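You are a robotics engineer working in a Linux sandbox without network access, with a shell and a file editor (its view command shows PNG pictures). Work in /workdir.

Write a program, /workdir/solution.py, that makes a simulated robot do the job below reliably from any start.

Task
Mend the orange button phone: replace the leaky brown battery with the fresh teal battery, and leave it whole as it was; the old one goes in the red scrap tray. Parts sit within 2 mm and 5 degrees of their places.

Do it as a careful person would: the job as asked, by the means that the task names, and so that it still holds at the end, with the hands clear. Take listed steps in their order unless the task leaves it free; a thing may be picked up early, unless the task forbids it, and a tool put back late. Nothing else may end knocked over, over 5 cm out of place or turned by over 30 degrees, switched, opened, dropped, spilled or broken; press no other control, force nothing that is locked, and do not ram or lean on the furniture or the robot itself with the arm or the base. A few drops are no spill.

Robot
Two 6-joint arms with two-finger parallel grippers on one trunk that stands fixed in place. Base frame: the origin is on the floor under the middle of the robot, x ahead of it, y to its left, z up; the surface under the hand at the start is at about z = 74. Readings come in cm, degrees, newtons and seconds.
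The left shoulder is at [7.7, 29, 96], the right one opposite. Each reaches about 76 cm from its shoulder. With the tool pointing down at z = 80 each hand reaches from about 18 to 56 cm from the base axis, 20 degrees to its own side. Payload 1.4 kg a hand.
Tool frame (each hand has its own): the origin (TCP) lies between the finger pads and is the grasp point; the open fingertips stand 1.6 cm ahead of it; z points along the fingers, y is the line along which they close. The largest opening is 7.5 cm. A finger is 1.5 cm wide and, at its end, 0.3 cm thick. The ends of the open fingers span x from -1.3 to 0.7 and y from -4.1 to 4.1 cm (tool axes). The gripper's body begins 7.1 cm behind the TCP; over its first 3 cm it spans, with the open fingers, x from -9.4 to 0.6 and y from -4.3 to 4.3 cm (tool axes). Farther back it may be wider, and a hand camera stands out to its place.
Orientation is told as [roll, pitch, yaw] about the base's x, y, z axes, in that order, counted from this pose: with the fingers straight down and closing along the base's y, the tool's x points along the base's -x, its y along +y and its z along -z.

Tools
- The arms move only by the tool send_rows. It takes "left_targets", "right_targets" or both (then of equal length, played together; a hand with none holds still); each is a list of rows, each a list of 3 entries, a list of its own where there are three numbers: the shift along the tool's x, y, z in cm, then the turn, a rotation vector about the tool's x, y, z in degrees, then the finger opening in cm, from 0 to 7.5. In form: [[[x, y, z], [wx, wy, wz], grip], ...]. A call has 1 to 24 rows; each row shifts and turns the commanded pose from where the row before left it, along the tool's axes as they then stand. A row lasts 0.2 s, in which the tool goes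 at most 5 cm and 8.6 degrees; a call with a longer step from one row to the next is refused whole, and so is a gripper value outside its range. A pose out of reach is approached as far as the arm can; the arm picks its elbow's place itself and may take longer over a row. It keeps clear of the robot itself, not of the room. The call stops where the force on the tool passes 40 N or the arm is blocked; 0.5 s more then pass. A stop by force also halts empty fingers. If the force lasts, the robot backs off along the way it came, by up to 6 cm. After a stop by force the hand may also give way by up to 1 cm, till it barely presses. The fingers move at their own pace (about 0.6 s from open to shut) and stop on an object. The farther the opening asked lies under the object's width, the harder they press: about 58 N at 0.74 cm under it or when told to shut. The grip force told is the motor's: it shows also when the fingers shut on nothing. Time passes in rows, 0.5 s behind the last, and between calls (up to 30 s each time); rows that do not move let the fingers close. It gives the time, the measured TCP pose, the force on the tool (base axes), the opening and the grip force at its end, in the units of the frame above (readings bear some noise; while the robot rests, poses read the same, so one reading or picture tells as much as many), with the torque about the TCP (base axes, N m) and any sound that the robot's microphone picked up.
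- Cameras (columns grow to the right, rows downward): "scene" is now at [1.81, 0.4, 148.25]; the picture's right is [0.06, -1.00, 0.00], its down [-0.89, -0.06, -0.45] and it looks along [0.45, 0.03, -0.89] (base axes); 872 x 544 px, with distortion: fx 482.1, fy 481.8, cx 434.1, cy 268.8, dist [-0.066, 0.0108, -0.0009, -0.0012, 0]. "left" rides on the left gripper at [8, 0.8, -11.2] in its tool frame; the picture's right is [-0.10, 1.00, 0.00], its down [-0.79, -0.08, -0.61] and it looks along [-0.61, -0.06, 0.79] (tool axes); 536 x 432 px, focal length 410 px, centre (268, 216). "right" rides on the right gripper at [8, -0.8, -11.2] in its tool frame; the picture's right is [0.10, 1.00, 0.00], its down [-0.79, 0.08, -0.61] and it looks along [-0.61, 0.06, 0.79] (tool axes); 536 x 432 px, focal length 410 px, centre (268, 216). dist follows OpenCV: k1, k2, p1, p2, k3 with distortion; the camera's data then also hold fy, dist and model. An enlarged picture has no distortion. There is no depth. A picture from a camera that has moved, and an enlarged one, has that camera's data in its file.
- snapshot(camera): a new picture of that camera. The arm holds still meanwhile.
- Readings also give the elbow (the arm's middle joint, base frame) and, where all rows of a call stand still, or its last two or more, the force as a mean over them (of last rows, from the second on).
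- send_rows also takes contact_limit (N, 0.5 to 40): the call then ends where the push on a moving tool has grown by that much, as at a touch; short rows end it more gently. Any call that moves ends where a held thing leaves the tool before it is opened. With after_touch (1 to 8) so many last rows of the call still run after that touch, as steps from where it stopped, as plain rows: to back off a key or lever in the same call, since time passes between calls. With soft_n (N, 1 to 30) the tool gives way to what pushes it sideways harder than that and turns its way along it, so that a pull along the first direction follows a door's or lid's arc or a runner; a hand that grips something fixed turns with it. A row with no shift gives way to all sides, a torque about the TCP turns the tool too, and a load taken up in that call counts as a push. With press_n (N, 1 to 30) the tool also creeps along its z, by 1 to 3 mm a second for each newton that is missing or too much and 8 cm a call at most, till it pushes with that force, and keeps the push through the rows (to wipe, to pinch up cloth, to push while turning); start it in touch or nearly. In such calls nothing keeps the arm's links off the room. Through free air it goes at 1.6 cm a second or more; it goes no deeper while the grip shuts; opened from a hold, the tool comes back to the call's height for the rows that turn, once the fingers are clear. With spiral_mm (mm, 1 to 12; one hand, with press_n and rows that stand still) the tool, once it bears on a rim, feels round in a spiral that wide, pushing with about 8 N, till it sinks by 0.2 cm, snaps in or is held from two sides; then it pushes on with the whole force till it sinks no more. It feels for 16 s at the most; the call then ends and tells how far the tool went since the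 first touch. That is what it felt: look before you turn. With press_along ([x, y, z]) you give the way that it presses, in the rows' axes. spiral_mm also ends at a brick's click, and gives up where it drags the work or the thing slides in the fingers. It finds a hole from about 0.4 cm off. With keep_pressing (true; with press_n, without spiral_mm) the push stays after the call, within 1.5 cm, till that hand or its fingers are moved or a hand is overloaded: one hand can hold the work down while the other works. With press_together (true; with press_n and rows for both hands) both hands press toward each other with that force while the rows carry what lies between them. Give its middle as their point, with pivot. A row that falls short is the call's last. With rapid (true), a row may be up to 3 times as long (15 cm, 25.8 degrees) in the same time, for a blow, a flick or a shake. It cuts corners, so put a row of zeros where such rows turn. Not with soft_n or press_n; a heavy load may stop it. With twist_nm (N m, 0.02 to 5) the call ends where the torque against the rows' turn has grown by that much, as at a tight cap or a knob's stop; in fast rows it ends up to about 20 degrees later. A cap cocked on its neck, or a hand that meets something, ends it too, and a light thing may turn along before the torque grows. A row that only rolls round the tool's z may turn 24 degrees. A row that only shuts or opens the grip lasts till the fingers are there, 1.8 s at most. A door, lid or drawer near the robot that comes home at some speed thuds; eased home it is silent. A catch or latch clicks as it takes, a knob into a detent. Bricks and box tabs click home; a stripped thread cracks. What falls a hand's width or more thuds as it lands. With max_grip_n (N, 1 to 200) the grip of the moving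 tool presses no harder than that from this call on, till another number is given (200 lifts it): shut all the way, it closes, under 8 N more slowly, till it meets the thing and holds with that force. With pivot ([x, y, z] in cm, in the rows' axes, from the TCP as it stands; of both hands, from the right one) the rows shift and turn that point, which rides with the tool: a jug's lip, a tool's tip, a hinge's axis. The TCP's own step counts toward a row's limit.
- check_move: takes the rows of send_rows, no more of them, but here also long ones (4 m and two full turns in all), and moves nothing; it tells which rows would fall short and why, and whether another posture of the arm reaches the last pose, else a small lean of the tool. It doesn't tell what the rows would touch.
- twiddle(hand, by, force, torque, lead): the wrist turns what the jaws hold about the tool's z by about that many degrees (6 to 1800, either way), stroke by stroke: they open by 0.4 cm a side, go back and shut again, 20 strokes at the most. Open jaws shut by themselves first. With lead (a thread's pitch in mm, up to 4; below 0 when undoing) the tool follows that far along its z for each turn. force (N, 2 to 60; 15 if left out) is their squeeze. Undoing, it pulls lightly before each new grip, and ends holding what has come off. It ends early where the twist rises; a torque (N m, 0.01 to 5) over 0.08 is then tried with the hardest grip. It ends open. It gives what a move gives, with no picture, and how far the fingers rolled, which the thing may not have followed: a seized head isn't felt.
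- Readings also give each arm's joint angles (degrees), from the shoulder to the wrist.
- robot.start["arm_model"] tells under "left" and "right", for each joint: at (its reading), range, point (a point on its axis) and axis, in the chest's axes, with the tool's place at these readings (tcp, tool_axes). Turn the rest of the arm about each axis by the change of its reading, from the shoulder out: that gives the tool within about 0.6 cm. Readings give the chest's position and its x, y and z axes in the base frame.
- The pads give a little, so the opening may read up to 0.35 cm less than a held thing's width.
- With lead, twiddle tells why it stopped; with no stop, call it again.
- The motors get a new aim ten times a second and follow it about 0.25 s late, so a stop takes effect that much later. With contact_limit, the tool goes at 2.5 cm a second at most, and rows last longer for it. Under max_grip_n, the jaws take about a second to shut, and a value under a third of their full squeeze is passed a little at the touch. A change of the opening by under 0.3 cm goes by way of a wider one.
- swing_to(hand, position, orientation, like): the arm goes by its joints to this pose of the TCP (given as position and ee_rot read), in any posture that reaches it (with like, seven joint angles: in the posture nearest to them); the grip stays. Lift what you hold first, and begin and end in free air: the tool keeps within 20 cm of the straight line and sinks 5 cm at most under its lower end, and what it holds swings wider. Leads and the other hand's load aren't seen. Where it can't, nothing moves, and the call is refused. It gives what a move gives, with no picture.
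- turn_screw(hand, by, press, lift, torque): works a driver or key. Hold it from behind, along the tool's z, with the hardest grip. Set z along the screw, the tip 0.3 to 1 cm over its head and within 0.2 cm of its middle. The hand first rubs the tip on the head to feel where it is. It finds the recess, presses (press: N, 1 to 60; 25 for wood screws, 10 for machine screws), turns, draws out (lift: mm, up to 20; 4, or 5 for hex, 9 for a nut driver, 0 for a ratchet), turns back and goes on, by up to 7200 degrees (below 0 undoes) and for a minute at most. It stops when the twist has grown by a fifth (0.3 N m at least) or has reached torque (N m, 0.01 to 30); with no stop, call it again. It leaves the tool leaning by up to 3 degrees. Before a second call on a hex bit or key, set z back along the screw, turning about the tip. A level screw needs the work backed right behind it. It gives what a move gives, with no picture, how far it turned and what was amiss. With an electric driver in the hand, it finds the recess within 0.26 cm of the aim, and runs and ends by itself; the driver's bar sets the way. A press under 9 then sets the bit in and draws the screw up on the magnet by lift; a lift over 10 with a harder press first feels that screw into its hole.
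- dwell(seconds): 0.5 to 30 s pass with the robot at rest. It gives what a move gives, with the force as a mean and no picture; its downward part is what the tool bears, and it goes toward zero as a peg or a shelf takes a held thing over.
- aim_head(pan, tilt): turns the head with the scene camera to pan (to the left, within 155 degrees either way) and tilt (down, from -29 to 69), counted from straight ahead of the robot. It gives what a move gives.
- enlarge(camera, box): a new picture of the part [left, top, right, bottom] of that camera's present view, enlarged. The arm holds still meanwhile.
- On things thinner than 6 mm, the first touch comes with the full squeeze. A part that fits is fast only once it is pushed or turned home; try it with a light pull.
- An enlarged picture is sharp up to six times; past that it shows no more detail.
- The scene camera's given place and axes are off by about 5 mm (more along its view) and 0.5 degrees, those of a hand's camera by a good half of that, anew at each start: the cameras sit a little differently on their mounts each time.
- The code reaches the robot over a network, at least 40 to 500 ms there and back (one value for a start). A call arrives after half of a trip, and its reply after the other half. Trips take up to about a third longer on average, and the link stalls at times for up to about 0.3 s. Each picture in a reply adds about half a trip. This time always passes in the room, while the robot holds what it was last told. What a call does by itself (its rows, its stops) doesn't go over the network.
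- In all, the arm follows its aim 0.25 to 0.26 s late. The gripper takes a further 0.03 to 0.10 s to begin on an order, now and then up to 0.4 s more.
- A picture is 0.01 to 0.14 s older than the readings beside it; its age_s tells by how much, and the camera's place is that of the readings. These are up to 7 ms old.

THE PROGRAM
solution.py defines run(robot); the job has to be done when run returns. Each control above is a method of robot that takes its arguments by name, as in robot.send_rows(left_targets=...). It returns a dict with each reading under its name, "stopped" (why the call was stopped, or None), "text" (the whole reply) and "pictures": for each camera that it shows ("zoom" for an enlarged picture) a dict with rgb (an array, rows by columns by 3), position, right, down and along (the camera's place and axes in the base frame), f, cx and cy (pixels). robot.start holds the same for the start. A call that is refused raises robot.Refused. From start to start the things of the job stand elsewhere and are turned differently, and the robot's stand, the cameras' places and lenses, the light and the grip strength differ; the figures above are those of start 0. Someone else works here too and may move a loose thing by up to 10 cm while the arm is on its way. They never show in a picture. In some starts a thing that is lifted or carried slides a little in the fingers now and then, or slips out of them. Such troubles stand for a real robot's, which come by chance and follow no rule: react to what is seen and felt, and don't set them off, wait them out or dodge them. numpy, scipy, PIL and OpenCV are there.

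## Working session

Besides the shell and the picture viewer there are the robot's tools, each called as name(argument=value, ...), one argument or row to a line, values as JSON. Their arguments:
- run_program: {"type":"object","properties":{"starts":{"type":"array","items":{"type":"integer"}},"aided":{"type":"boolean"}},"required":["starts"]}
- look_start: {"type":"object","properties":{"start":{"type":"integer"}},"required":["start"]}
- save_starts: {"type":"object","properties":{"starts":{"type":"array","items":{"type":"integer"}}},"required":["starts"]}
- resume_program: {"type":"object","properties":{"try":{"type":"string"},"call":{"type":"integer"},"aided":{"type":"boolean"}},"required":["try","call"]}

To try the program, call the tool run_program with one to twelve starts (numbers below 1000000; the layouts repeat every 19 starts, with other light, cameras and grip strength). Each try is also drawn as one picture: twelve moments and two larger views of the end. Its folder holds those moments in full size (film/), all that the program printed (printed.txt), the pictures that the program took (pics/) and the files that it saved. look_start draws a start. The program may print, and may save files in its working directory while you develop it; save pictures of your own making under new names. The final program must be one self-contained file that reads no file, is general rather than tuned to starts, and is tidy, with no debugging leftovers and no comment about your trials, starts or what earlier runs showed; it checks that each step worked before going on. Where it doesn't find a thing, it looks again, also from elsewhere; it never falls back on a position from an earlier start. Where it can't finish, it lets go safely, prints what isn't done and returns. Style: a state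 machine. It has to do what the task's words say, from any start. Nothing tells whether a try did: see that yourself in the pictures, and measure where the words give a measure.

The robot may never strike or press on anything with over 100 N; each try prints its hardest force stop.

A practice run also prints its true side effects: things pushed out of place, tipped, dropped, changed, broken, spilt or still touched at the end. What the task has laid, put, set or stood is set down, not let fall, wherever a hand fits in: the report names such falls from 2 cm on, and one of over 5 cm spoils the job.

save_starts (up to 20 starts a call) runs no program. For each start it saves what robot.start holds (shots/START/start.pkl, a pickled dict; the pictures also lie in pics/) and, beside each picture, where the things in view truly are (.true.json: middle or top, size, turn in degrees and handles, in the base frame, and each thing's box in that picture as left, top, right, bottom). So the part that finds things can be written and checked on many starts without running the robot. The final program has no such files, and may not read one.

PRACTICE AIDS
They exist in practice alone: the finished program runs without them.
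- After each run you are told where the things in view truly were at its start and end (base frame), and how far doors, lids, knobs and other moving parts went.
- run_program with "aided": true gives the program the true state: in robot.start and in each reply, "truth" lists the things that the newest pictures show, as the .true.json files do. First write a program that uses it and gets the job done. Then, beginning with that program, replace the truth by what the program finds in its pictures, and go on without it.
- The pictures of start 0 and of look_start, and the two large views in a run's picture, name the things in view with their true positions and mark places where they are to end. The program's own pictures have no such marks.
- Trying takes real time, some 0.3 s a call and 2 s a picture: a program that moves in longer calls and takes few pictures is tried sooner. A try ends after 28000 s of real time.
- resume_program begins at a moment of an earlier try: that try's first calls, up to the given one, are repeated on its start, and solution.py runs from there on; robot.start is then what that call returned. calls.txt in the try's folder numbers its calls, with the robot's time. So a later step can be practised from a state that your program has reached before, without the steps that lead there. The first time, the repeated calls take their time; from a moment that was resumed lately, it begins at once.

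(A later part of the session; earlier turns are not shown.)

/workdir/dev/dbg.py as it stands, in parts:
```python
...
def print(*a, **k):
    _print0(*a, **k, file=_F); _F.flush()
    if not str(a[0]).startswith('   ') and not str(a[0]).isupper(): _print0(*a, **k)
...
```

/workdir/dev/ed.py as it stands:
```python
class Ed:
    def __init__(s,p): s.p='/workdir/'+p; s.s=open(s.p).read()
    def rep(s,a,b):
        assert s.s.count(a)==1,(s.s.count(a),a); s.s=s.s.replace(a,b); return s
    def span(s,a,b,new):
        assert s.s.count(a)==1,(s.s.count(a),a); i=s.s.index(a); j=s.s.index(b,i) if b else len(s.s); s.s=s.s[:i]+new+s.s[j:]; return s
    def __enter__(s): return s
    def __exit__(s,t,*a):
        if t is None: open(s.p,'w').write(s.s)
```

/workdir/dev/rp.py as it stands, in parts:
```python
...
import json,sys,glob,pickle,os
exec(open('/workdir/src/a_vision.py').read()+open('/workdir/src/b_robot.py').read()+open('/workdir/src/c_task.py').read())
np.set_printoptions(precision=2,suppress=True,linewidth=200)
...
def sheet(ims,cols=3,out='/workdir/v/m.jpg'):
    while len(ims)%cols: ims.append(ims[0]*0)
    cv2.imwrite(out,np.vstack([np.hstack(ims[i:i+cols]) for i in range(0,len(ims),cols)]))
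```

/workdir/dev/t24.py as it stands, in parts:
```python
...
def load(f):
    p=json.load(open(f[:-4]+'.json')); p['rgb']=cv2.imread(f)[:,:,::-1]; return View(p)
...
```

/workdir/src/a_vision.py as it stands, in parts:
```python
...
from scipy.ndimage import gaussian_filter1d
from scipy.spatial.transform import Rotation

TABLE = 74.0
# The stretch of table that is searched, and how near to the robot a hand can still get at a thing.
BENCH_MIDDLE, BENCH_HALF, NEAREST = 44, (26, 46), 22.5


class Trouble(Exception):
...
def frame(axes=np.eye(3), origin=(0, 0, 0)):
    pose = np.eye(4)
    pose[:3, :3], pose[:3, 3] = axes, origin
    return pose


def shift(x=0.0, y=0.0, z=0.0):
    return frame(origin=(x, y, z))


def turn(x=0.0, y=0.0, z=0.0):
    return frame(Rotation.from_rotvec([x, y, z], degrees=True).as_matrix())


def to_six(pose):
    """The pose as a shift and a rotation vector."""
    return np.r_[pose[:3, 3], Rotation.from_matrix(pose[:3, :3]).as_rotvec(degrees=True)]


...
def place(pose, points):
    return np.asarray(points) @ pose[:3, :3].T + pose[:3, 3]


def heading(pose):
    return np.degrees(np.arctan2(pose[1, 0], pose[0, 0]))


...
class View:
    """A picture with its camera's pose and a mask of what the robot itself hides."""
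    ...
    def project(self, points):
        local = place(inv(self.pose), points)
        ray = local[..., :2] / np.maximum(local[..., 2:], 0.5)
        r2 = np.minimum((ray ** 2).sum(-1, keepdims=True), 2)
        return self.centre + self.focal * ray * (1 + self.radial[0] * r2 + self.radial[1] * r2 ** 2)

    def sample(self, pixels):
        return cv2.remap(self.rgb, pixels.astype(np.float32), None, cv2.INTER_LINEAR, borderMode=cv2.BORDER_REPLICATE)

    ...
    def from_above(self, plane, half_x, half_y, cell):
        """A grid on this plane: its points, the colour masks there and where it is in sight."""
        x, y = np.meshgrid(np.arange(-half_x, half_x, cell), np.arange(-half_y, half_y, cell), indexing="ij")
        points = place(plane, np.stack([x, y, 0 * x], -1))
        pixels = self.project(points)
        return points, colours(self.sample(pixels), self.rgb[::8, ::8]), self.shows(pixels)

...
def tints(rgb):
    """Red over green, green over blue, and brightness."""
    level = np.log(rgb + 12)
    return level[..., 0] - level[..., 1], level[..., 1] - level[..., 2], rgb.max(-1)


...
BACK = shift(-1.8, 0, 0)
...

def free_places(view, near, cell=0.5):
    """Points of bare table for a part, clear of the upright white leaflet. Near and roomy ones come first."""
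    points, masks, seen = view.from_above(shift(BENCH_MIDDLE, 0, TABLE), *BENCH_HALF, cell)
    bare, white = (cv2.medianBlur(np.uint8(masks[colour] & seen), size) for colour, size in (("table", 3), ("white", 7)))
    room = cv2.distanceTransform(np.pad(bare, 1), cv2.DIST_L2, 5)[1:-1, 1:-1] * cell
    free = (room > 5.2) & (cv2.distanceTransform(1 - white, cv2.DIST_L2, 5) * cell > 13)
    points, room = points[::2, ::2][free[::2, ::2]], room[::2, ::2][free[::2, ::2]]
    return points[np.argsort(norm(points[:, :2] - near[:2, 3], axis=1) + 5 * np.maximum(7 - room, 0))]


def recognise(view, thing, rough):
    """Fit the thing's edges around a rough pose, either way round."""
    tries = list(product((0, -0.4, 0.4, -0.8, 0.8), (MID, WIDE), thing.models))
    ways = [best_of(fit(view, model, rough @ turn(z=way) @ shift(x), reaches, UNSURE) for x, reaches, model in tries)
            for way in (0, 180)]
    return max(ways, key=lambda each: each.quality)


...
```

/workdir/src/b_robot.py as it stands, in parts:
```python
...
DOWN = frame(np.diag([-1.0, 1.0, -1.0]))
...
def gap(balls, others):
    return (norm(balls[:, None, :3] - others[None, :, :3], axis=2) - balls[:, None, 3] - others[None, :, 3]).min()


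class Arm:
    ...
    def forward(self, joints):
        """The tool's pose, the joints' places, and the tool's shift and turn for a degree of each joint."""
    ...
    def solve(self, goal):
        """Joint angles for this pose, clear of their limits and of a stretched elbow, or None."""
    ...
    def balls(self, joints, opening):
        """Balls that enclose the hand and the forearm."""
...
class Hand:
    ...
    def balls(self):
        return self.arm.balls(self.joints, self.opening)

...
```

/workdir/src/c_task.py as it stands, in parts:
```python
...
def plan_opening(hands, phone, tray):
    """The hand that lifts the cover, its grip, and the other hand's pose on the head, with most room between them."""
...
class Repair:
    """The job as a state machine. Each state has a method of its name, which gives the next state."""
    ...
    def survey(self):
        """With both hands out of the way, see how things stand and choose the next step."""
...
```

run_program(
  starts=[0],
)

```text
start 0: the program ran to its end; ended at 0 s after 2 calls; force stops 0; side effects: none; picture: runs/029_start0/film.png
truly, at the start (base frame, cm): orange button phone middle [37.4, -5.7, 75.3], turned -124.0 degrees; fresh teal battery middle [38.5, -13.6, 75.6], turned -122.0 degrees; orange battery cover middle [35.9, -4.7, 75.7], turned -124.0 degrees; scrap top [33.9, 23.1, 74.4], turned -90.0 degrees; red scrap tray middle [33.9, 23.1, 75.5], turned -90.0 degrees; blue repair pad middle [39.2, -6.7, 74.6], turned -122.0 degrees; battery leaflet middle [71.4, -16.7, 87.3], turned -77.0 degrees
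truly, at the end (base frame, cm): orange button phone middle [37.4, -5.7, 75.3], turned -124.0 degrees; fresh teal battery middle [38.5, -13.6, 75.6], turned -122.0 degrees; orange battery cover middle [35.9, -4.7, 75.7], turned -124.0 degrees; scrap top [33.9, 23.1, 74.4], turned -90.0 degrees; red scrap tray middle [33.9, 23.1, 75.5], turned -90.0 degrees; blue repair pad middle [39.2, -6.7, 74.6], turned -122.0 degrees; battery leaflet middle [71.4, -16.7, 87.3], turned -77.0 degrees
['pictures', 'stopped', 'taken', 'text']
taken
['4.12 times; it has an f, cx and cy of its own', 'pictures', 'stopped', 'text']
4.12 times; it has an f, cx and cy of its own
```

```bash
cd /workdir; awk '/^LIFT_COVER/{f++} f==1{print}' runs/028_start43/log.txt | grep -B3 -A22 "press<" | cut -c1-220; for f in runs/02[678]_*/log.txt; do grep -A6 "press<lift_cover" $f | grep -E "press<|move<lift_cover" | sed -E 's/by \[[^]]*\]//' | cut -c1-170; done
```

```text
    #34 follow closed phone q0.95 [43.08 -4.58 76.21  0.9   3.23 19.62] track<align<lift_cover
   ERR [ 0.25  0.04 -0.    0.06  0.01  0.03] has_moved<still<align
   ERR [-0.2  -0.23  0.23 -0.13 -0.15 -0.24] align<lift_cover<step
      L t70 press<lift_cover<step n12 by [0. 0. 0. 0. 0. 0.] -> [45.85, -2.67, 77.25] [-44.2, 10.5, 1.3] F [-3.6, 3.5, 7.5] w 0.0  
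        TRUE orange button phone [42.9, -5.0, 75.3] 18.0 0 [74.6, 76.1]
        TRUE orange battery cover [41.2, -5.5, 75.7] 19.0 0 [75.3, 76.1]
      R t73 move<lift_cover<step n12 by [-2.05  0.08 -2.58 -0.15 -0.59  0.1 ] -> [39.66, -6.59, 77.81] [-0.6, -29.1, 20.0] F [1.7, 1.4, -5.5] w 4.7  
        TRUE orange button phone [41.2, -5.8, 76.1] 18.0 8 [74.6, 77.6]
        TRUE orange battery cover [39.6, -6.4, 76.7] 19.0 8 [75.8, 77.5]
        TRUE orange button phone [41.2, -5.8, 76.1] 18.0 8 [74.6, 77.5]
    #35 follow cover q0.67 [39.96 -6.51 76.86 -2.08  7.57 19.34] look<track<cover_error
  trouble: the cover is not seen properly in the fingers
RECOVER
      L t75 move<lift_off<park n4 by [ 0.12 -1.14 -0.95  0.16 -0.21  0.27] -> [46.41, -3.83, 77.16] [-47.7, 9.3, 0.6] F [2.2, -0.7, 6.2] w 0.0  
        TRUE orange button phone [41.2, -5.8, 76.1] 18.0 8 [74.6, 77.6]
        TRUE orange battery cover [39.6, -6.4, 76.7] 19.0 8 [75.8, 77.6]
      L t76 move<lift_off<park n3 by [ 0.16 -0.73 -0.66  0.   -0.    0.  ] -> [46.35, -3.73, 77.26] [-46.3, 8.9, 1.1] F [2.1, -0.8, 3.3] w 0.0  
        TRUE orange button phone [41.2, -5.7, 76.1] 18.0 8 [74.6, 77.6]
        TRUE orange battery cover [39.5, -6.3, 76.7] 19.0 8 [75.8, 77.6]
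      L t77 move<lift_off<park n3 by [ 0.15 -0.71 -0.68  0.    0.   -0.  ] -> [46.28, -3.52, 77.37] [-44.8, 8.9, 1.6] F [2.6, -0.5, 1.5] w 0.0  
        TRUE orange button phone [41.1, -5.6, 76.1] 19.0 8 [74.6, 77.6]
        TRUE orange battery cover [39.5, -6.1, 76.7] 19.0 8 [75.8, 77.6]
      L t79 move<lift_off<park n3 by [ 0.15 -0.7  -0.7  -0.   -0.   -0.  ] -> [45.93, -3.24, 77.51] [-43.2, 9.7, 2.0] F [0.7, -1.3, 0.2] w 0.0  
        TRUE orange button phone [41.1, -5.5, 76.1] 19.0 8 [74.6, 77.6]
      L t80 move<lift_off<park n3 by [ 0.17 -0.67 -0.72  0.   -0.    0.  ] -> [45.44, -2.86, 77.81] [-42.0, 10.7, 2.1] F [0.8, -0.5, -1.0] w 0.0  
        TRUE orange button phone [41.3, -5.5, 76.2] 18.0 7 [74.8, 77.6]
      R t40 press<lift_cover<run n12  -> [40.31, -8.45, 77.77] [44.9, 14.3, 13.2] F [0.6, -3.1, 9.0] w 0.0  
      L t43 move<lift_cover<run n12  -> [36.02, -5.39, 80.26] [-0.3, -29.7, -31.9] F [1.4, -0.5, -1.0] w 4.73  ['heard: pop']
      R t43 press<lift_cover<step n12  -> [40.11, -8.59, 77.78] [44.8, 14.7, 13.4] F [-1.9, -3.8, 7.7] w 0.0  
      L t46 move<lift_cover<step n12  -> [35.91, -5.65, 80.73] [-1.1, -30.6, -31.9] F [-0.3, -0.4, -0.6] w 4.71  ['heard: pop']
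      R t46 press<lift_cover<step n12  -> [39.8, -7.02, 77.87] [46.3, 13.4, 11.3] F [0.1, -3.0, 6.8] w 0.0  
      L t48 move<lift_cover<step n10  -> [35.73, -2.81, 79.7] [0.2, -26.5, -37.8] F [0.5, 0.2, -1.2] w 4.73  ['heard: pop']
      R t44 press<lift_cover<step n12  -> [45.93, -4.91, 77.35] [44.4, 9.2, 13.8] F [-1.6, -3.4, 7.2] w 0.02  
      L t48 move<lift_cover<step n12  -> [41.18, -2.51, 80.09] [-2.1, -27.6, -19.3] F [0.3, -0.1, -0.3] w 4.71  ['heard: pop']
      L t44 press<lift_cover<step n12  -> [41.83, -10.49, 76.95] [-51.5, 8.7, -4.4] F [-1.9, 2.0, 6.8] w 0.0  ['heard: pop']
      R t46 move<lift_cover<step n11  -> [36.01, -11.51, 80.47] [4.6, -37.5, 11.9] F [0.2, 0.7, 0.6] w 4.74  
      R t41 press<lift_cover<step n12  -> [40.16, -10.04, 77.11] [45.6, 7.3, 6.1] F [-1.1, -3.6, 7.7] w 0.0  
      L t44 move<lift_cover<step n10  -> [36.74, -6.37, 80.15] [0.3, -29.4, -47.9] F [-0.1, 0.5, -0.3] w 4.72  ['heard: pop']
      L t70 press<lift_cover<step n12  -> [45.85, -2.67, 77.25] [-44.2, 10.5, 1.3] F [-3.6, 3.5, 7.5] w 0.0  
      R t73 move<lift_cover<step n12  -> [39.66, -6.59, 77.81] [-0.6, -29.1, 20.0] F [1.7, 1.4, -5.5] w 4.7  
      L t135 press<lift_cover<step n12  -> [46.9, -2.12, 77.29] [-44.7, 10.0, 0.5] F [-0.5, 3.3, 7.1] w 0.0  
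      R t137 move<lift_cover<step n10  -> [41.84, -5.28, 79.47] [-0.5, -33.0, 19.4] F [0.3, -1.1, -0.9] w 4.72  ['heard: pop']
      L t39 press<lift_cover<step n12  -> [44.66, -10.4, 76.98] [-45.2, 3.2, -1.1] F [-0.4, 1.7, 6.1] w 0.0  
      R t42 move<lift_cover<step n11  -> [39.24, -11.71, 79.69] [1.8, -35.0, 17.7] F [0.1, 0.3, -0.2] w 4.71  ['heard: pop']
      R t46 press<lift_cover<step n12  -> [53.17, -7.85, 76.91] [58.0, -8.6, 0.4] F [-2.7, -1.8, 7.1] w 0.0  
      L t49 move<lift_cover<step n12  -> [48.51, -5.88, 79.87] [-1.1, -34.7, -6.3] F [1.4, -0.2, -0.6] w 4.72  ['heard: pop']
      R t38 press<lift_cover<step n12  -> [33.31, -19.65, 76.87] [42.6, 8.4, 12.7] F [0.1, -3.7, 9.2] w 0.02  
      L t41 move<lift_cover<step n12  -> [29.01, -16.63, 80.34] [-3.2, -29.3, -34.9] F [-0.8, 3.4, -0.7] w 4.73  ['heard: pop']
      L t43 press<lift_cover<step n12  -> [43.33, -18.21, 77.82] [-60.9, 5.9, -12.6] F [0.3, 0.4, 4.2] w 0.0  ['left hand out of reach, approached as far as the arm can: 
      R t46 move<lift_cover<step n11  -> [38.08, -19.49, 79.78] [0.7, -27.4, 7.5] F [-0.2, 0.2, -0.6] w 4.68  ['heard: pop']
      R t42 press<lift_cover<step n12  -> [44.89, -11.01, 77.46] [43.9, 11.7, 7.1] F [-1.6, -3.6, 7.8] w 0.0  
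      L t45 move<lift_cover<step n12  -> [40.33, -8.6, 80.07] [0.3, -28.8, -26.6] F [1.6, -2.1, -1.2] w 4.73  ['the right forearm leant on something, up to 5 N', 'heard: 
      L t42 press<lift_cover<step n12  -> [35.57, -6.77, 77.58] [-47.1, 12.5, -25.8] F [-0.9, 1.7, 5.9] w 0.0  
      R t45 move<lift_cover<step n11  -> [30.72, -8.46, 80.51] [0.4, -31.3, 22.1] F [0.0, 1.1, -1.9] w 4.71  ['heard: pop']
```

```bash
cd /workdir; grep -hoE "\['[^]]*\]" runs/02[678]_*/log.txt | sed -E 's/[0-9.]+/N/g' | sort | uniq -c | sort -rn | head -20; grep -n "leant" runs/02[678]_*/log.txt | cut -c1-330; grep -n -B12 -A3 "leant" runs/028_start49/log.txt | grep -v "#" | cut -c1-250 | head -40
```

```text
     16 ['stops so far: N, the hardest at N N']
     12 ['heard: pop']
     10 ['heard: snap']
      1 ['the right forearm leant on something, up to N N']
      1 ['the right forearm leant on something, up to N N', 'heard: pop']
      1 ['left hand out of reach, approached as far as the arm can: row N (row N: the arm is stretched; shor']
runs/028_start49/log.txt:50:      L t45 move<lift_cover<step n12 by [-1.87 -0.1  -2.85  0.22 -0.57 -0.12] -> [40.33, -8.6, 80.07] [0.3, -28.8, -26.6] F [1.6, -2.1, -1.2] w 4.73  ['the right forearm leant on something, up to 5 N', 'heard: pop']
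runs/028_start49/log.txt:53:      L t47 move<go<lift_cover n6 by [ 0.72  3.79  0.11  0.18 -0.06  0.1 ] -> [41.4, -5.05, 79.77] [0.0, -29.0, -26.8] F [2.7, -3.3, -1.9] w 4.73  ['the right forearm leant on something, up to 4 N']
38-   ERR [ 0.01 -0.02 -0.01 -0.01 -0.03 -0.03] has_moved<still<align
39-   ERR [-0.01  0.02 -0.03 -0.12 -0.15 -0.04] align<straddle<lift_cover
40-      L t35 jaws<clasp<lift_cover n6 by [0. 0. 0. 0. 0. 0.] -> [40.32, -8.54, 77.45] [0.1, -29.0, -26.6] F [0.0, -1.0, 0.5] w 4.73  
43-      R t37 move<go<lift_cover n5 by [-0.74  0.35  4.65 -0.51 -1.12  2.23] -> [45.43, -11.48, 79.22] [41.3, 10.2, 7.8] F [1.1, 0.2, -0.3] w 0.0  
44-      R t39 move<nudge<align n5 by [ 0.29 -0.64  1.3  -0.15  0.3   0.4 ] -> [44.8, -11.2, 77.93] [41.6, 10.5, 7.8] F [1.0, -0.4, 0.9] w 0.0  
46-   ERR [-0.1   0.06  0.03  0.27 -0.07 -0.1 ] has_moved<still<align
47-   ERR [ 0.08 -0.04  0.02 -0.05 -0.13  0.22] align<lift_cover<step
48-      R t42 press<lift_cover<step n12 by [0. 0. 0. 0. 0. 0.] -> [44.89, -11.01, 77.46] [43.9, 11.7, 7.1] F [-1.6, -3.6, 7.8] w 0.0  
49-        TRUE orange battery cover [40.4, -7.9, 75.7] -24.0 0 [75.3, 76.1]
50:      L t45 move<lift_cover<step n12 by [-1.87 -0.1  -2.85  0.22 -0.57 -0.12] -> [40.33, -8.6, 80.07] [0.3, -28.8, -26.6] F [1.6, -2.1, -1.2] w 4.73  ['the right forearm leant on something, up to 5 N', 'heard: pop']
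51-        TRUE orange button phone [42.0, -8.4, 75.3] -24.0 0 [74.6, 76.1]
52-        TRUE orange battery cover [40.4, -8.0, 78.2] -24.0 0 [77.8, 78.6]
53:      L t47 move<go<lift_cover n6 by [ 0.72  3.79  0.11  0.18 -0.06  0.1 ] -> [41.4, -5.05, 79.77] [0.0, -29.0, -26.8] F [2.7, -3.3, -1.9] w 4.73  ['the right forearm leant on something, up to 4 N']
54-        TRUE orange battery cover [41.2, -4.7, 78.0] -25.0 0 [77.6, 78.4]
55-      R t48 move<lift_off<park n4 by [ 0.16  1.03 -0.99 -0.02 -0.26 -0.28] -> [44.98, -10.06, 77.45] [46.4, 11.9, 7.0] F [3.0, -0.4, 5.6] w 0.0  
56-        TRUE orange battery cover [41.3, -4.7, 78.0] -25.0 0 [77.6, 78.3]
```

```bash
cd /workdir; ls runs/028_start49/film; cat runs/028_start49/calls.txt | sed -n 30,50p | cut -c1-150
```

```text
00_0s.png
01_16s.png
02_37s.png
03_65s.png
04_84s.png
05_102s.png
06_126s.png
07_149s.png
08_178s.png
09_202s.png
10_238s.png
11_266s.png
30 38.9 s snapshot
31 42.0 s send_rows
32 45.0 s send_rows
33 46.9 s send_rows
34 48.3 s send_rows
35 49.5 s send_rows
36 50.7 s send_rows
37 51.9 s send_rows
38 53.1 s send_rows
39 55.1 s send_rows
40 57.5 s send_rows
41 61.3 s send_rows
42 61.4 s snapshot
43 65.0 s send_rows
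44 65.1 s snapshot
45 65.2 s snapshot
46 66.3 s send_rows
47 67.3 s send_rows
48 68.3 s send_rows
49 69.3 s send_rows
50 70.3 s send_rows
```

```bash
cd /workdir; cat > dev/t29.py <<'E'
exec(open('/workdir/dev/rp.py').read())
fs=sorted(glob.glob('runs/02[34]_start*/survey.pkl'),key=lambda f:int(f.split('start')[1].split('/')[0]))
class R: pass
for f in fs:
    s=int(f.split('start')[1].split('/')[0])
    if s%19!=11: continue
    d=pickle.load(open(f,'rb')); r=R(); r.start=d['start']; J=Repair(r); ph=d['closed phone']; tr=d['scrap tray']
    l,g,t=plan_opening(J.hands,ph,tr); h=l.other
    j=h.arm.solve(ph@t); print(j, to_six(ph@t)); print(h.arm.forward(j)[1]); print(h.arm.balls(j,0)[-12:]); print(l.arm.balls(l.arm.solve(ph@BACK@g),5)[-12:])
    print(gap(h.arm.balls(j,0)[-8:],l.arm.balls(l.arm.solve(ph@BACK@g),5)))
    print([ (t['name'],t.get('centre'),t.get('size'),t.get('yaw')) for t in d['start'].get('truth',[])])
E
python3 dev/t29.py; python3 -c "
import cv2,numpy as np
a=cv2.imread('runs/028_start49/film/02_37s.png'); print(a.shape); cv2.imwrite('v/m.jpg',a)"
```

```text
[10.41 63.82 66.88 58.22 48.79  1.6 ] [  44.1   -11.8    77.29    7.44 -157.12  -57.52]
[[  6.   -30.01  91.89]
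 [  7.96 -29.65  95.98]
 [ 31.27 -25.37 107.63]
 [ 53.39 -21.33  96.2 ]
 [ 56.1  -20.83  88.27]
 [ 51.44 -19.33  86.26]]
[[ 52.35 -21.77  89.16   3.5 ]
 [ 44.72 -19.01  85.81   1.3 ]
 [ 42.16 -20.42  87.44   1.5 ]
 [ 38.44 -20.69  87.71   2.2 ]
 [ 58.09 -20.48  87.96   3.9 ]
 [ 55.74 -20.9   92.08   4.  ]
 [ 53.39 -21.33  96.2    4.8 ]
 [ 48.97 -22.14  98.48   4.2 ]
 [ 44.54 -22.95 100.77   4.2 ]
 [ 40.12 -23.76 103.05   4.2 ]
 [ 35.69 -24.57 105.34   4.2 ]
 [ 31.27 -25.37 107.63   4.2 ]]
[[ 35.83  -6.52  94.2    3.5 ]
 [ 33.25  -5.34  85.89   1.3 ]
 [ 30.2   -3.95  85.81   1.5 ]
 [ 27.44  -2.69  83.63   2.2 ]
 [ 39.41 -10.77  96.48   3.9 ]
 [ 36.68  -7.45  98.51   4.  ]
 [ 33.96  -4.13 100.55   4.8 ]
 [ 31.18  -0.73 103.04   4.2 ]
 [ 28.4    2.66 105.53   4.2 ]
 [ 25.62   6.05 108.03   4.2 ]
 [ 22.85   9.44 110.52   4.2 ]
 [ 20.07  12.84 113.01   4.2 ]]
5.791579750433057
[('orange button phone', [42.0, -8.7, 75.3], [4.8, 11.2, 1.5], -114.0), ('fresh teal battery', [41.6, -16.2, 75.6], [3.4, 5.3, 0.6], -105.0), ('orange battery cover', [40.4, -8.0, 75.7], [4.8, 7.6, 0.8], -114.0), ('scrap', None, [11.4, 14.4], -84.0), ('red scrap tray', [40.6, 16.3, 75.5], [12.0, 15.0, 3.0], -84.0), ('blue repair pad', [40.3, -9.5, 74.6], [20.0, 23.0, 1.3], -105.0), ('battery leaflet', [66.7, -10.3, 87.3], [42.0, 19.3, 26.5], -92.0)]
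(400, 640, 3)
```

View /workdir/v/m.jpg

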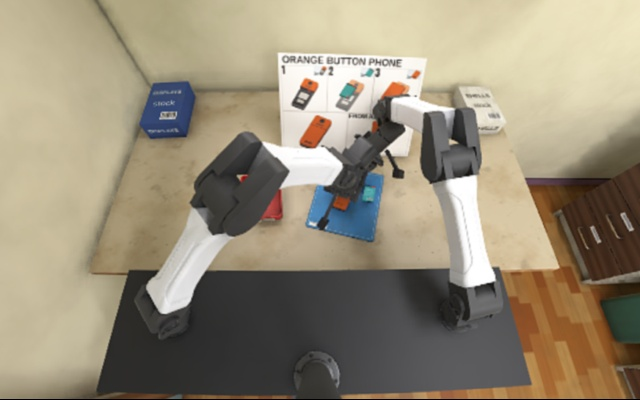

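```bash
cd /workdir; cat > dev/t30.py <<'E'
exec(open('/workdir/dev/rp.py').read())
f='runs/028_start49/pics/'; g=sorted(glob.glob(f+'*scene.png')); print(g[:3])
p=json.load(open(g[1][:-4]+'.json')); p['rgb']=cv2.imread(g[1])[:,:,::-1]; v=View(p)
im=cv2.imread(g[1]); 
c=shift(66.7,-10.3,74)@turn(z=-2)
for z,col in ((0,(0,0,255)),(26.5,(255,0,0)),(13,(0,255,0))):
    pts=v.project(place(c,[[-9.65,-21,z],[-9.65,21,z],[9.65,21,z],[9.65,-21,z]])); cv2.polylines(im,[pts.astype('i4')],True,col,1)
cv2.imwrite('v/m.jpg',im)
fs=sorted(glob.glob('runs/02[34]_start*/survey.pkl'),key=lambda f:int(f.split('start')[1].split('/')[0]))
for f in fs:
    d=pickle.load(open(f,'rb')); s=int(f.split('start')[1].split('/')[0])%19
    t={t['name']:t for t in d['start'].get('truth',[])}
    l=t.get('battery leaflet'); print(s, l and (l['centre'],l['size'],l['yaw'],l['tilt']), t['orange button phone']['centre'], t['orange button phone']['yaw']+90)
E
python3 dev/t30.py
```

```text
['runs/028_start49/pics/000_scene.png', 'runs/028_start49/pics/009_scene.png', 'runs/028_start49/pics/011_scene.png']
0 ([71.4, -16.7, 87.3], [42.0, 19.3, 26.5], -77.0, 0) [37.4, -5.7, 75.3] -34.0
1 ([69.7, -0.2, 87.3], [42.0, 19.3, 26.5], -95.0, 0) [37.1, -4.2, 75.3] -37.0
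2 None [42.8, -2.8, 75.3] -23.0
3 ([63.7, -12.1, 87.3], [42.0, 19.3, 26.5], -87.0, 0) [38.1, -11.9, 75.3] 15.0
4 ([69.5, -14.0, 87.3], [42.0, 19.3, 26.5], -92.0, 0) [38.1, -7.1, 75.3] -46.0
5 None [42.8, -4.7, 75.3] 19.0
6 ([73.1, -18.0, 87.3], [42.0, 19.3, 26.5], -96.0, 0) [41.1, -11.3, 75.3] 19.0
7 None [50.0, -6.2, 75.3] -10.0
8 ([65.6, -15.9, 87.3], [42.0, 19.3, 26.5], -85.0, 0) [31.0, -16.6, 75.3] -38.0
9 ([68.6, -6.1, 87.3], [42.0, 19.3, 26.5], -84.0, 0) [38.0, -1.7, 75.3] 5.0
10 None [39.6, -19.3, 75.3] 9.0
11 ([66.7, -10.3, 87.3], [42.0, 19.3, 26.5], -92.0, 0) [42.0, -8.7, 75.3] -24.0
12 ([58.5, -16.9, 87.3], [42.0, 19.3, 26.5], -93.0, 0) [32.2, -8.9, 75.3] 25.0
13 ([67.4, -11.2, 87.3], [42.0, 19.3, 26.5], -90.0, 0) [43.5, 9.7, 75.3] 14.0
14 ([62.9, -25.4, 87.3], [42.0, 19.3, 26.5], -88.0, 0) [34.5, -15.7, 75.3] 6.0
15 ([65.6, -21.7, 87.3], [42.0, 19.3, 26.5], -88.0, 0) [40.7, -4.9, 75.3] -14.0
16 None [38.1, -6.4, 75.3] -31.0
17 ([68.5, -5.6, 87.3], [42.0, 19.3, 26.5], -85.0, 0) [37.3, -4.2, 75.3] -23.0
18 ([68.1, -9.5, 87.3], [42.0, 19.3, 26.5], -94.0, 0) [41.6, -17.7, 75.3] -7.0
```

View /workdir/v/m.jpg

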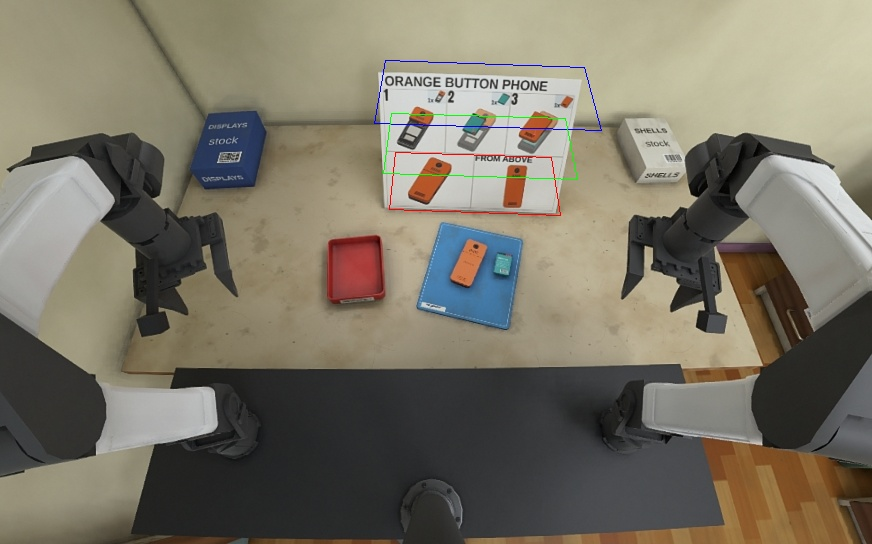

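```bash
cd /workdir; cat > dev/t31.py <<'E'
exec(open('/workdir/dev/rp.py').read())
fs=sorted(glob.glob('runs/02[34]_start*/survey.pkl'),key=lambda f:int(f.split('start')[1].split('/')[0]))
class R: pass
def P(p,r): return frame(Rotation.from_euler("xyz", r, degrees=True).as_matrix(), p) @ DOWN
def board_gap(balls,l):
    c=shift(*l['centre'][:2],74)@turn(z=l['yaw']+90); q=place(inv(c),balls[:,:3])
    n=np.array([-26.5,0,19.3-1.5]); n/=norm(n)
    return ((q-[-9.65,0,0])@n-balls[:,3])
for f in fs:
    s=int(f.split('start')[1].split('/')[0])
    d=pickle.load(open(f,'rb')); r=R(); r.start=d['start']; J=Repair(r); ph=d['closed phone']; tr=d['scrap tray']
    lf={t['name']:t for t in d['start'].get('truth',[])}.get('battery leaflet')
    l,g,t=plan_opening(J.hands,ph,tr); h=l.other
    hb=h.arm.balls(h.arm.solve(ph@t),0); lb=l.arm.balls(l.arm.solve(ph@BACK@g),5)
    print(s%19,h.name,'forearm gap to other %.1f'%gap(hb[-8:],lb),'board',lf and board_gap(hb,lf).min().round(1), 'max x',(hb[:,0]+hb[:,3]).max().round(1), 'minz',(hb[-8:,2]-hb[-8:,3]).min().round(1),h.arm.solve(ph@t).round())
    if s%19==11:
        for pr,pl in ((([44.89,-11.01,77.46],[43.9,11.7,7.1]),([40.33,-8.6,80.07],[.3,-28.8,-26.6])),(([44.98,-10.06,77.45],[46.4,11.9,7.0]),([41.4,-5.05,79.77],[0,-29,-26.8]))):
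            hb=h.arm.balls(h.arm.solve(P(*pr)),0); lb=l.arm.balls(l.arm.solve(P(*pl)),5)
            print('  actual',gap(hb[-8:],lb),board_gap(hb,lf)[-8:],hb[-8:-5])
E
python3 dev/t31.py; grep -c . runs/028_start49/log.txt; ls runs/028_start49; cat runs/028_start49/printed.txt | head
```

```text
0 right forearm gap to other 7.3 board 9.8 max x 57.8 minz 84.1 [17. 57. 80. 51. 49.  2.]
1 right forearm gap to other 7.9 board 8.0 max x 57.9 minz 84.4 [17. 57. 82. 47. 48.  7.]
2 right forearm gap to other 6.4 board None max x 63.5 minz 84.6 [18. 71. 52. 61. 48.  9.]
3 left forearm gap to other 10.1 board 4.6 max x 55.7 minz 86.3 [34. 63. 73. 20. 47. 44.]
4 right forearm gap to other 8.4 board 10.3 max x 56.2 minz 84.8 [12. 51. 93. 38. 48. 12.]
5 left forearm gap to other 7.7 board None max x 63.3 minz 84.2 [24. 80. 35. 66. 48. 29.]
6 left forearm gap to other 10.2 board 12.4 max x 57.8 minz 86.4 [31. 64. 71. 19. 48. 45.]
7 right forearm gap to other 7.0 board None max x 65.3 minz 85.2 [10. 66. 67. 27. 37. 14.]
8 right forearm gap to other 7.7 board 11.0 max x 51.7 minz 83.1 [  1.  46. 104.  48.  51. -13.]
9 left forearm gap to other 7.2 board 7.8 max x 57.8 minz 85.8 [25. 59. 75. 40. 48. 18.]
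10 left forearm gap to other 10.0 board None max x 57.4 minz 86.8 [39. 80. 39. 32. 41. 17.]
11 right forearm gap to other 5.8 board 2.7 max x 62.0 minz 84.1 [10. 64. 67. 58. 49.  2.]
  actual 5.0529624021562345 [ 1.78  5.92  9.36 14.87 19.79 24.7  29.61 34.52] [[ 58.83 -20.59  87.38   3.9 ]
 [ 56.47 -21.01  91.5    4.  ]
 [ 54.11 -21.42  95.62   4.8 ]]
  actual 8.061161837353906 [ 1.48  5.64  9.1  14.61 19.52 24.43 29.35 34.26] [[ 58.9  -20.12  86.92   3.9 ]
 [ 56.49 -20.57  91.01   4.  ]
 [ 54.09 -21.01  95.09   4.8 ]]
12 left forearm gap to other 8.0 board 3.8 max x 54.3 minz 85.1 [37. 66. 62. 51. 48. 16.]
13 left forearm gap to other 6.5 board 4.5 max x 61.7 minz 85.1 [10. 60. 74. 47. 48.  9.]
14 right forearm gap to other 4.8 board 2.0 max x 56.6 minz 79.8 [  5.  63.  78.  72.  43. -45.]
15 right forearm gap to other 4.4 board 0.6 max x 63.3 minz 83.7 [17. 73. 48. 71. 49. -3.]
16 right forearm gap to other 6.7 board None max x 58.9 minz 83.8 [16. 60. 75. 57. 49. -2.]
17 right forearm gap to other 5.9 board 6.9 max x 59.3 minz 83.5 [19. 65. 65. 65. 50. -8.]
18 right forearm gap to other 3.5 board 2.3 max x 62.6 minz 83.7 [  1.  66.  63.  67.  50. -13.]
479
calls.txt
film
film.png
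log.pkl
log.txt
pics
printed.txt
solution.py
The phone has its fresh battery and is closed; the old battery is in the scrap tray.
pictures 105
```

```bash
cd /workdir; cat > dev/t32.py <<'E'
exec(open('/workdir/dev/rp.py').read())
fs=sorted(glob.glob('runs/02[34]_start*/survey.pkl'),key=lambda f:int(f.split('start')[1].split('/')[0]))
ims=[]
for f in fs:
    s=int(f.split('start')[1].split('/')[0])%19
    if s not in (2,5,7,10,16,12): continue
    d=pickle.load(open(f,'rb')); im=np.ascontiguousarray(d['view'][0]['rgb'][:400,:,::-1]); im=cv2.resize(im,None,fx=.7,fy=.7); cv2.putText(im,str(s),(4,20),0,.8,(0,0,255),2); ims.append(im)
sheet(ims,2)
E
python3 dev/t32.py
```

```text
(no output)
```

View /workdir/v/m.jpg

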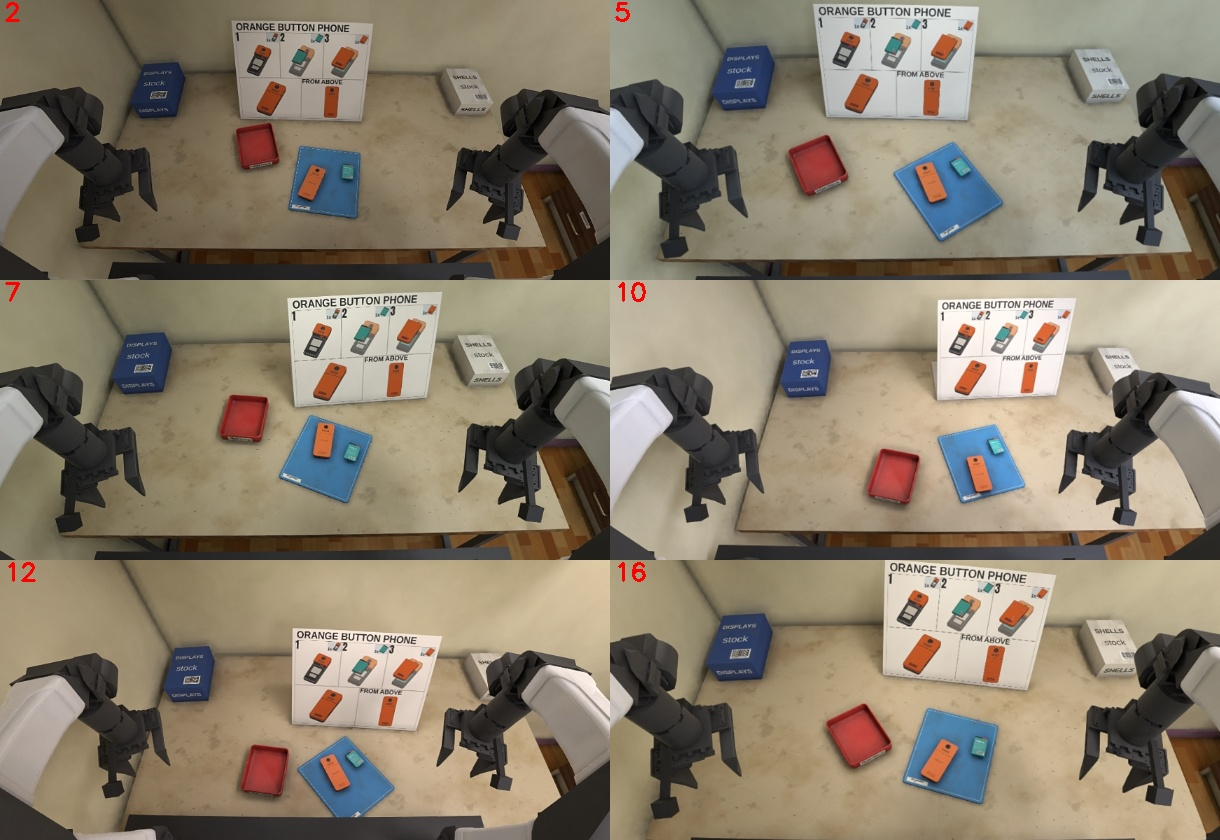

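```bash
cd /workdir; cp -r src v/src_bak2; python3 - <<'E'
import sys; sys.path.insert(0,'dev')
from ed import Ed
with Ed('src/a_vision.py') as e:
    e.rep("from scipy.spatial.transform import Rotation\n","from scipy.spatial.transform import Rotation\nfrom scipy.stats import theilslopes\n")
    e.span('def free_places(','def recognise(','''def find_leaflet(view, cell=0.5):
    """A frame on the white leaflet, which leans back from its foot; its x points away behind the sheet."""
    points, masks, seen = view.from_above(shift(BENCH_MIDDLE + 10, 0, TABLE), *BENCH_HALF, cell)
    _, labels, stats, _ = cv2.connectedComponentsWithStats(cv2.medianBlur(np.uint8(masks["white"] & seen), 3))
    areas = np.r_[0, stats[1:, cv2.CC_STAT_AREA]] * cell ** 2
    if areas.max() < 100:
        return shift(BENCH_MIDDLE + 2 * BENCH_HALF[0])
    sheet = labels == areas.argmax()
    foot = points[sheet.argmax(0), np.arange(sheet.shape[1])][sheet.any(0)]
    slope, x = theilslopes(foot[:, 0], foot[:, 1], method="joint")[:2]
    return shift(x, 0, TABLE) @ turn(z=-np.degrees(np.arctan(slope))) @ turn(y=LEAFLET_LEAN)


def free_places(view, near, cell=0.5):
    """Points of bare table for a part, clear of the leaflet. Near and roomy ones come first."""
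    points, masks, seen = view.from_above(shift(BENCH_MIDDLE, 0, TABLE), *BENCH_HALF, cell)
    bare, white = (cv2.medianBlur(np.uint8(masks[colour] & seen), size) for colour, size in (("table", 3), ("white", 7)))
    room = cv2.distanceTransform(np.pad(bare, 1), cv2.DIST_L2, 5)[1:-1, 1:-1] * cell
    free = (room > 5.2) & (cv2.distanceTransform(1 - white, cv2.DIST_L2, 5) * cell > 13)
    points, room = points[::2, ::2][free[::2, ::2]], room[::2, ::2][free[::2, ::2]]
    return points[np.argsort(norm(points[:, :2] - near[:2, 3], axis=1) + 5 * np.maximum(7 - room, 0))]


''')
    e.rep("BENCH_MIDDLE, BENCH_HALF, NEAREST = 44, (26, 46), 22.5\n","BENCH_MIDDLE, BENCH_HALF, NEAREST = 44, (26, 46), 22.5\nLEAFLET_LEAN = 30\n")
E
cat > dev/t33.py <<'E'
exec(open('/workdir/dev/rp.py').read())
fs=sorted(glob.glob('runs/02[34]_start*/survey.pkl'),key=lambda f:int(f.split('start')[1].split('/')[0]))
for f in fs:
    d=pickle.load(open(f,'rb')); v=View(d['view'][0]); v.hidden=d['view'][1]; s=int(f.split('start')[1].split('/')[0])%19
    l={t['name']:t for t in d['start'].get('truth',[])}.get('battery leaflet')
    b=find_leaflet(v); o=[s,b[:3,3],round(heading(b),1)]
    if l:
        c=shift(*l['centre'][:2],74)@turn(z=l['yaw']+90); o+=['true yaw',l['yaw']+90,'foot ends in frame',place(inv(b),place(c,[[-9.65,-21,0],[-9.65,21,0]]))[:,0]]
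    print(*o)
def load(f):
    p=json.load(open(f[:-4]+'.json')); p['rgb']=cv2.imread(f)[:,:,::-1]; return View(p)
for r in sorted(glob.glob('runs/028_*')):
    o=[]
    for f in sorted(glob.glob(r+'/pics/*scene.png'))[1:6]:
        b=find_leaflet(load(f)); o.append('%.1f/%.0f'%(b[0,3],heading(b)))
    print(r,*o)
E
python3 dev/t33.py
```

```text
0 [57.73  0.   74.  ] 13.0 true yaw 13.0 foot ends in frame [-0.07 -0.08]
1 [61.44  0.   74.  ] -5.0 true yaw -5.0 foot ends in frame [-1.2  -1.23]
2 [69.1  0.  74. ] -1.6
3 [53.88  0.   74.  ] 3.4 true yaw 3.0 foot ends in frame [-0.6  -0.37]
4 [60.26  0.   74.  ] -1.0 true yaw -2.0 foot ends in frame [-0.48  0.17]
5 [65.09  0.   74.  ] -1.4
6 [66.19  0.   74.  ] -4.9 true yaw -6.0 foot ends in frame [-1.43 -0.71]
7 [63.61  0.   74.  ] 5.5
8 [56.32  0.   74.  ] 5.2 true yaw 5.0 foot ends in frame [-1.66 -1.54]
9 [58.64  0.   74.  ] 6.5 true yaw 6.0 foot ends in frame [-0.55 -0.22]
10 [67.98  0.   74.  ] 3.3
11 [57.55  0.   74.  ] -1.7 true yaw -2.0 foot ends in frame [-0.25 -0.08]
12 [50.76  0.   74.  ] -2.9 true yaw -3.0 foot ends in frame [-0.93 -0.89]
13 [57.68  0.   74.  ] 1.0 true yaw 0.0 foot ends in frame [-0.4  0.2]
14 [52.17  0.   74.  ] 1.1 true yaw 2.0 foot ends in frame [0.8  0.23]
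15 [56.41  0.   74.  ] 1.7 true yaw 2.0 foot ends in frame [-0.87 -1.06]
16 [65.24  0.   74.  ] -7.3
17 [58.23  0.   74.  ] 5.2 true yaw 5.0 foot ends in frame [0.   0.13]
18 [63.11  0.   74.  ] -5.2 true yaw -4.0 foot ends in frame [-2.93 -3.69]
runs/028_start42 60.0/0 60.0/0 60.0/0 60.0/0 60.0/0
runs/028_start43 66.0/-3 65.9/-3 66.0/-3 65.9/-3 66.0/-3
runs/028_start44 67.4/-6 67.4/-6
runs/028_start45 63.0/5 63.1/5 63.1/5 63.1/5 63.1/5
runs/028_start46 56.2/4 56.2/4 56.3/4 56.2/4 56.2/4
runs/028_start48 67.4/4 67.3/4 67.4/4 67.3/4 67.4/4
runs/028_start49 58.4/-2 58.4/-1 58.5/-1 58.5/-1 58.5/-1
runs/028_start50 50.2/-2 50.2/-2 50.2/-2 50.2/-2 50.2/-2
```

```bash
cd /workdir; cat > dev/t34.py <<'E'
exec(open('/workdir/dev/rp.py').read())
fs=sorted(glob.glob('runs/02[34]_start*/survey.pkl'),key=lambda f:int(f.split('start')[1].split('/')[0]))
ims=[]
for f in fs:
    d=pickle.load(open(f,'rb')); v=View(d['view'][0]); v.hidden=d['view'][1]; s=int(f.split('start')[1].split('/')[0])%19
    if s not in (18,8,1): continue
    pts,m,seen=v.from_above(shift(BENCH_MIDDLE + 10, 0, TABLE), *BENCH_HALF, .25)
    rgb=v.sample(v.project(pts))[::-1,::-1,::-1].astype('u1'); ims+= [np.ascontiguousarray(rgb), np.dstack([m['white'][::-1,::-1].astype('u1')*255]*3)]
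    if s==18:
        j=np.argmin(abs(pts[0,:,1]+10)); col=v.sample(v.project(pts))[:,j]
        for i in range(110,150,3): print(pts[i,j,0],col[i].round(),np.round(tints(col[i]),2))
sheet(ims,2)
E
python3 dev/t34.py
```

```text
55.5 [211. 185. 151.] [  0.12   0.19 210.59]
56.25 [209. 184. 151.] [  0.12   0.18 209.24]
57.0 [185. 162. 129.] [  0.12   0.21 185.  ]
57.75 [175. 154. 124.] [  0.12   0.2  174.72]
58.5 [163. 143. 117.] [  0.12   0.19 163.35]
59.25 [153. 140. 128.] [  0.08   0.08 153.29]
60.0 [181. 168. 160.] [  0.07   0.05 181.16]
60.75 [214. 201. 191.] [  0.06   0.05 213.97]
61.5 [222. 208. 197.] [  0.06   0.05 221.97]
62.25 [229. 215. 205.] [  0.06   0.05 228.73]
63.0 [232. 219. 208.] [  0.05   0.05 231.69]
63.75 [233. 220. 210.] [  0.05   0.05 233.42]
64.5 [235. 221. 211.] [  0.06   0.04 234.81]
65.25 [236. 222. 212.] [  0.06   0.04 235.99]
```

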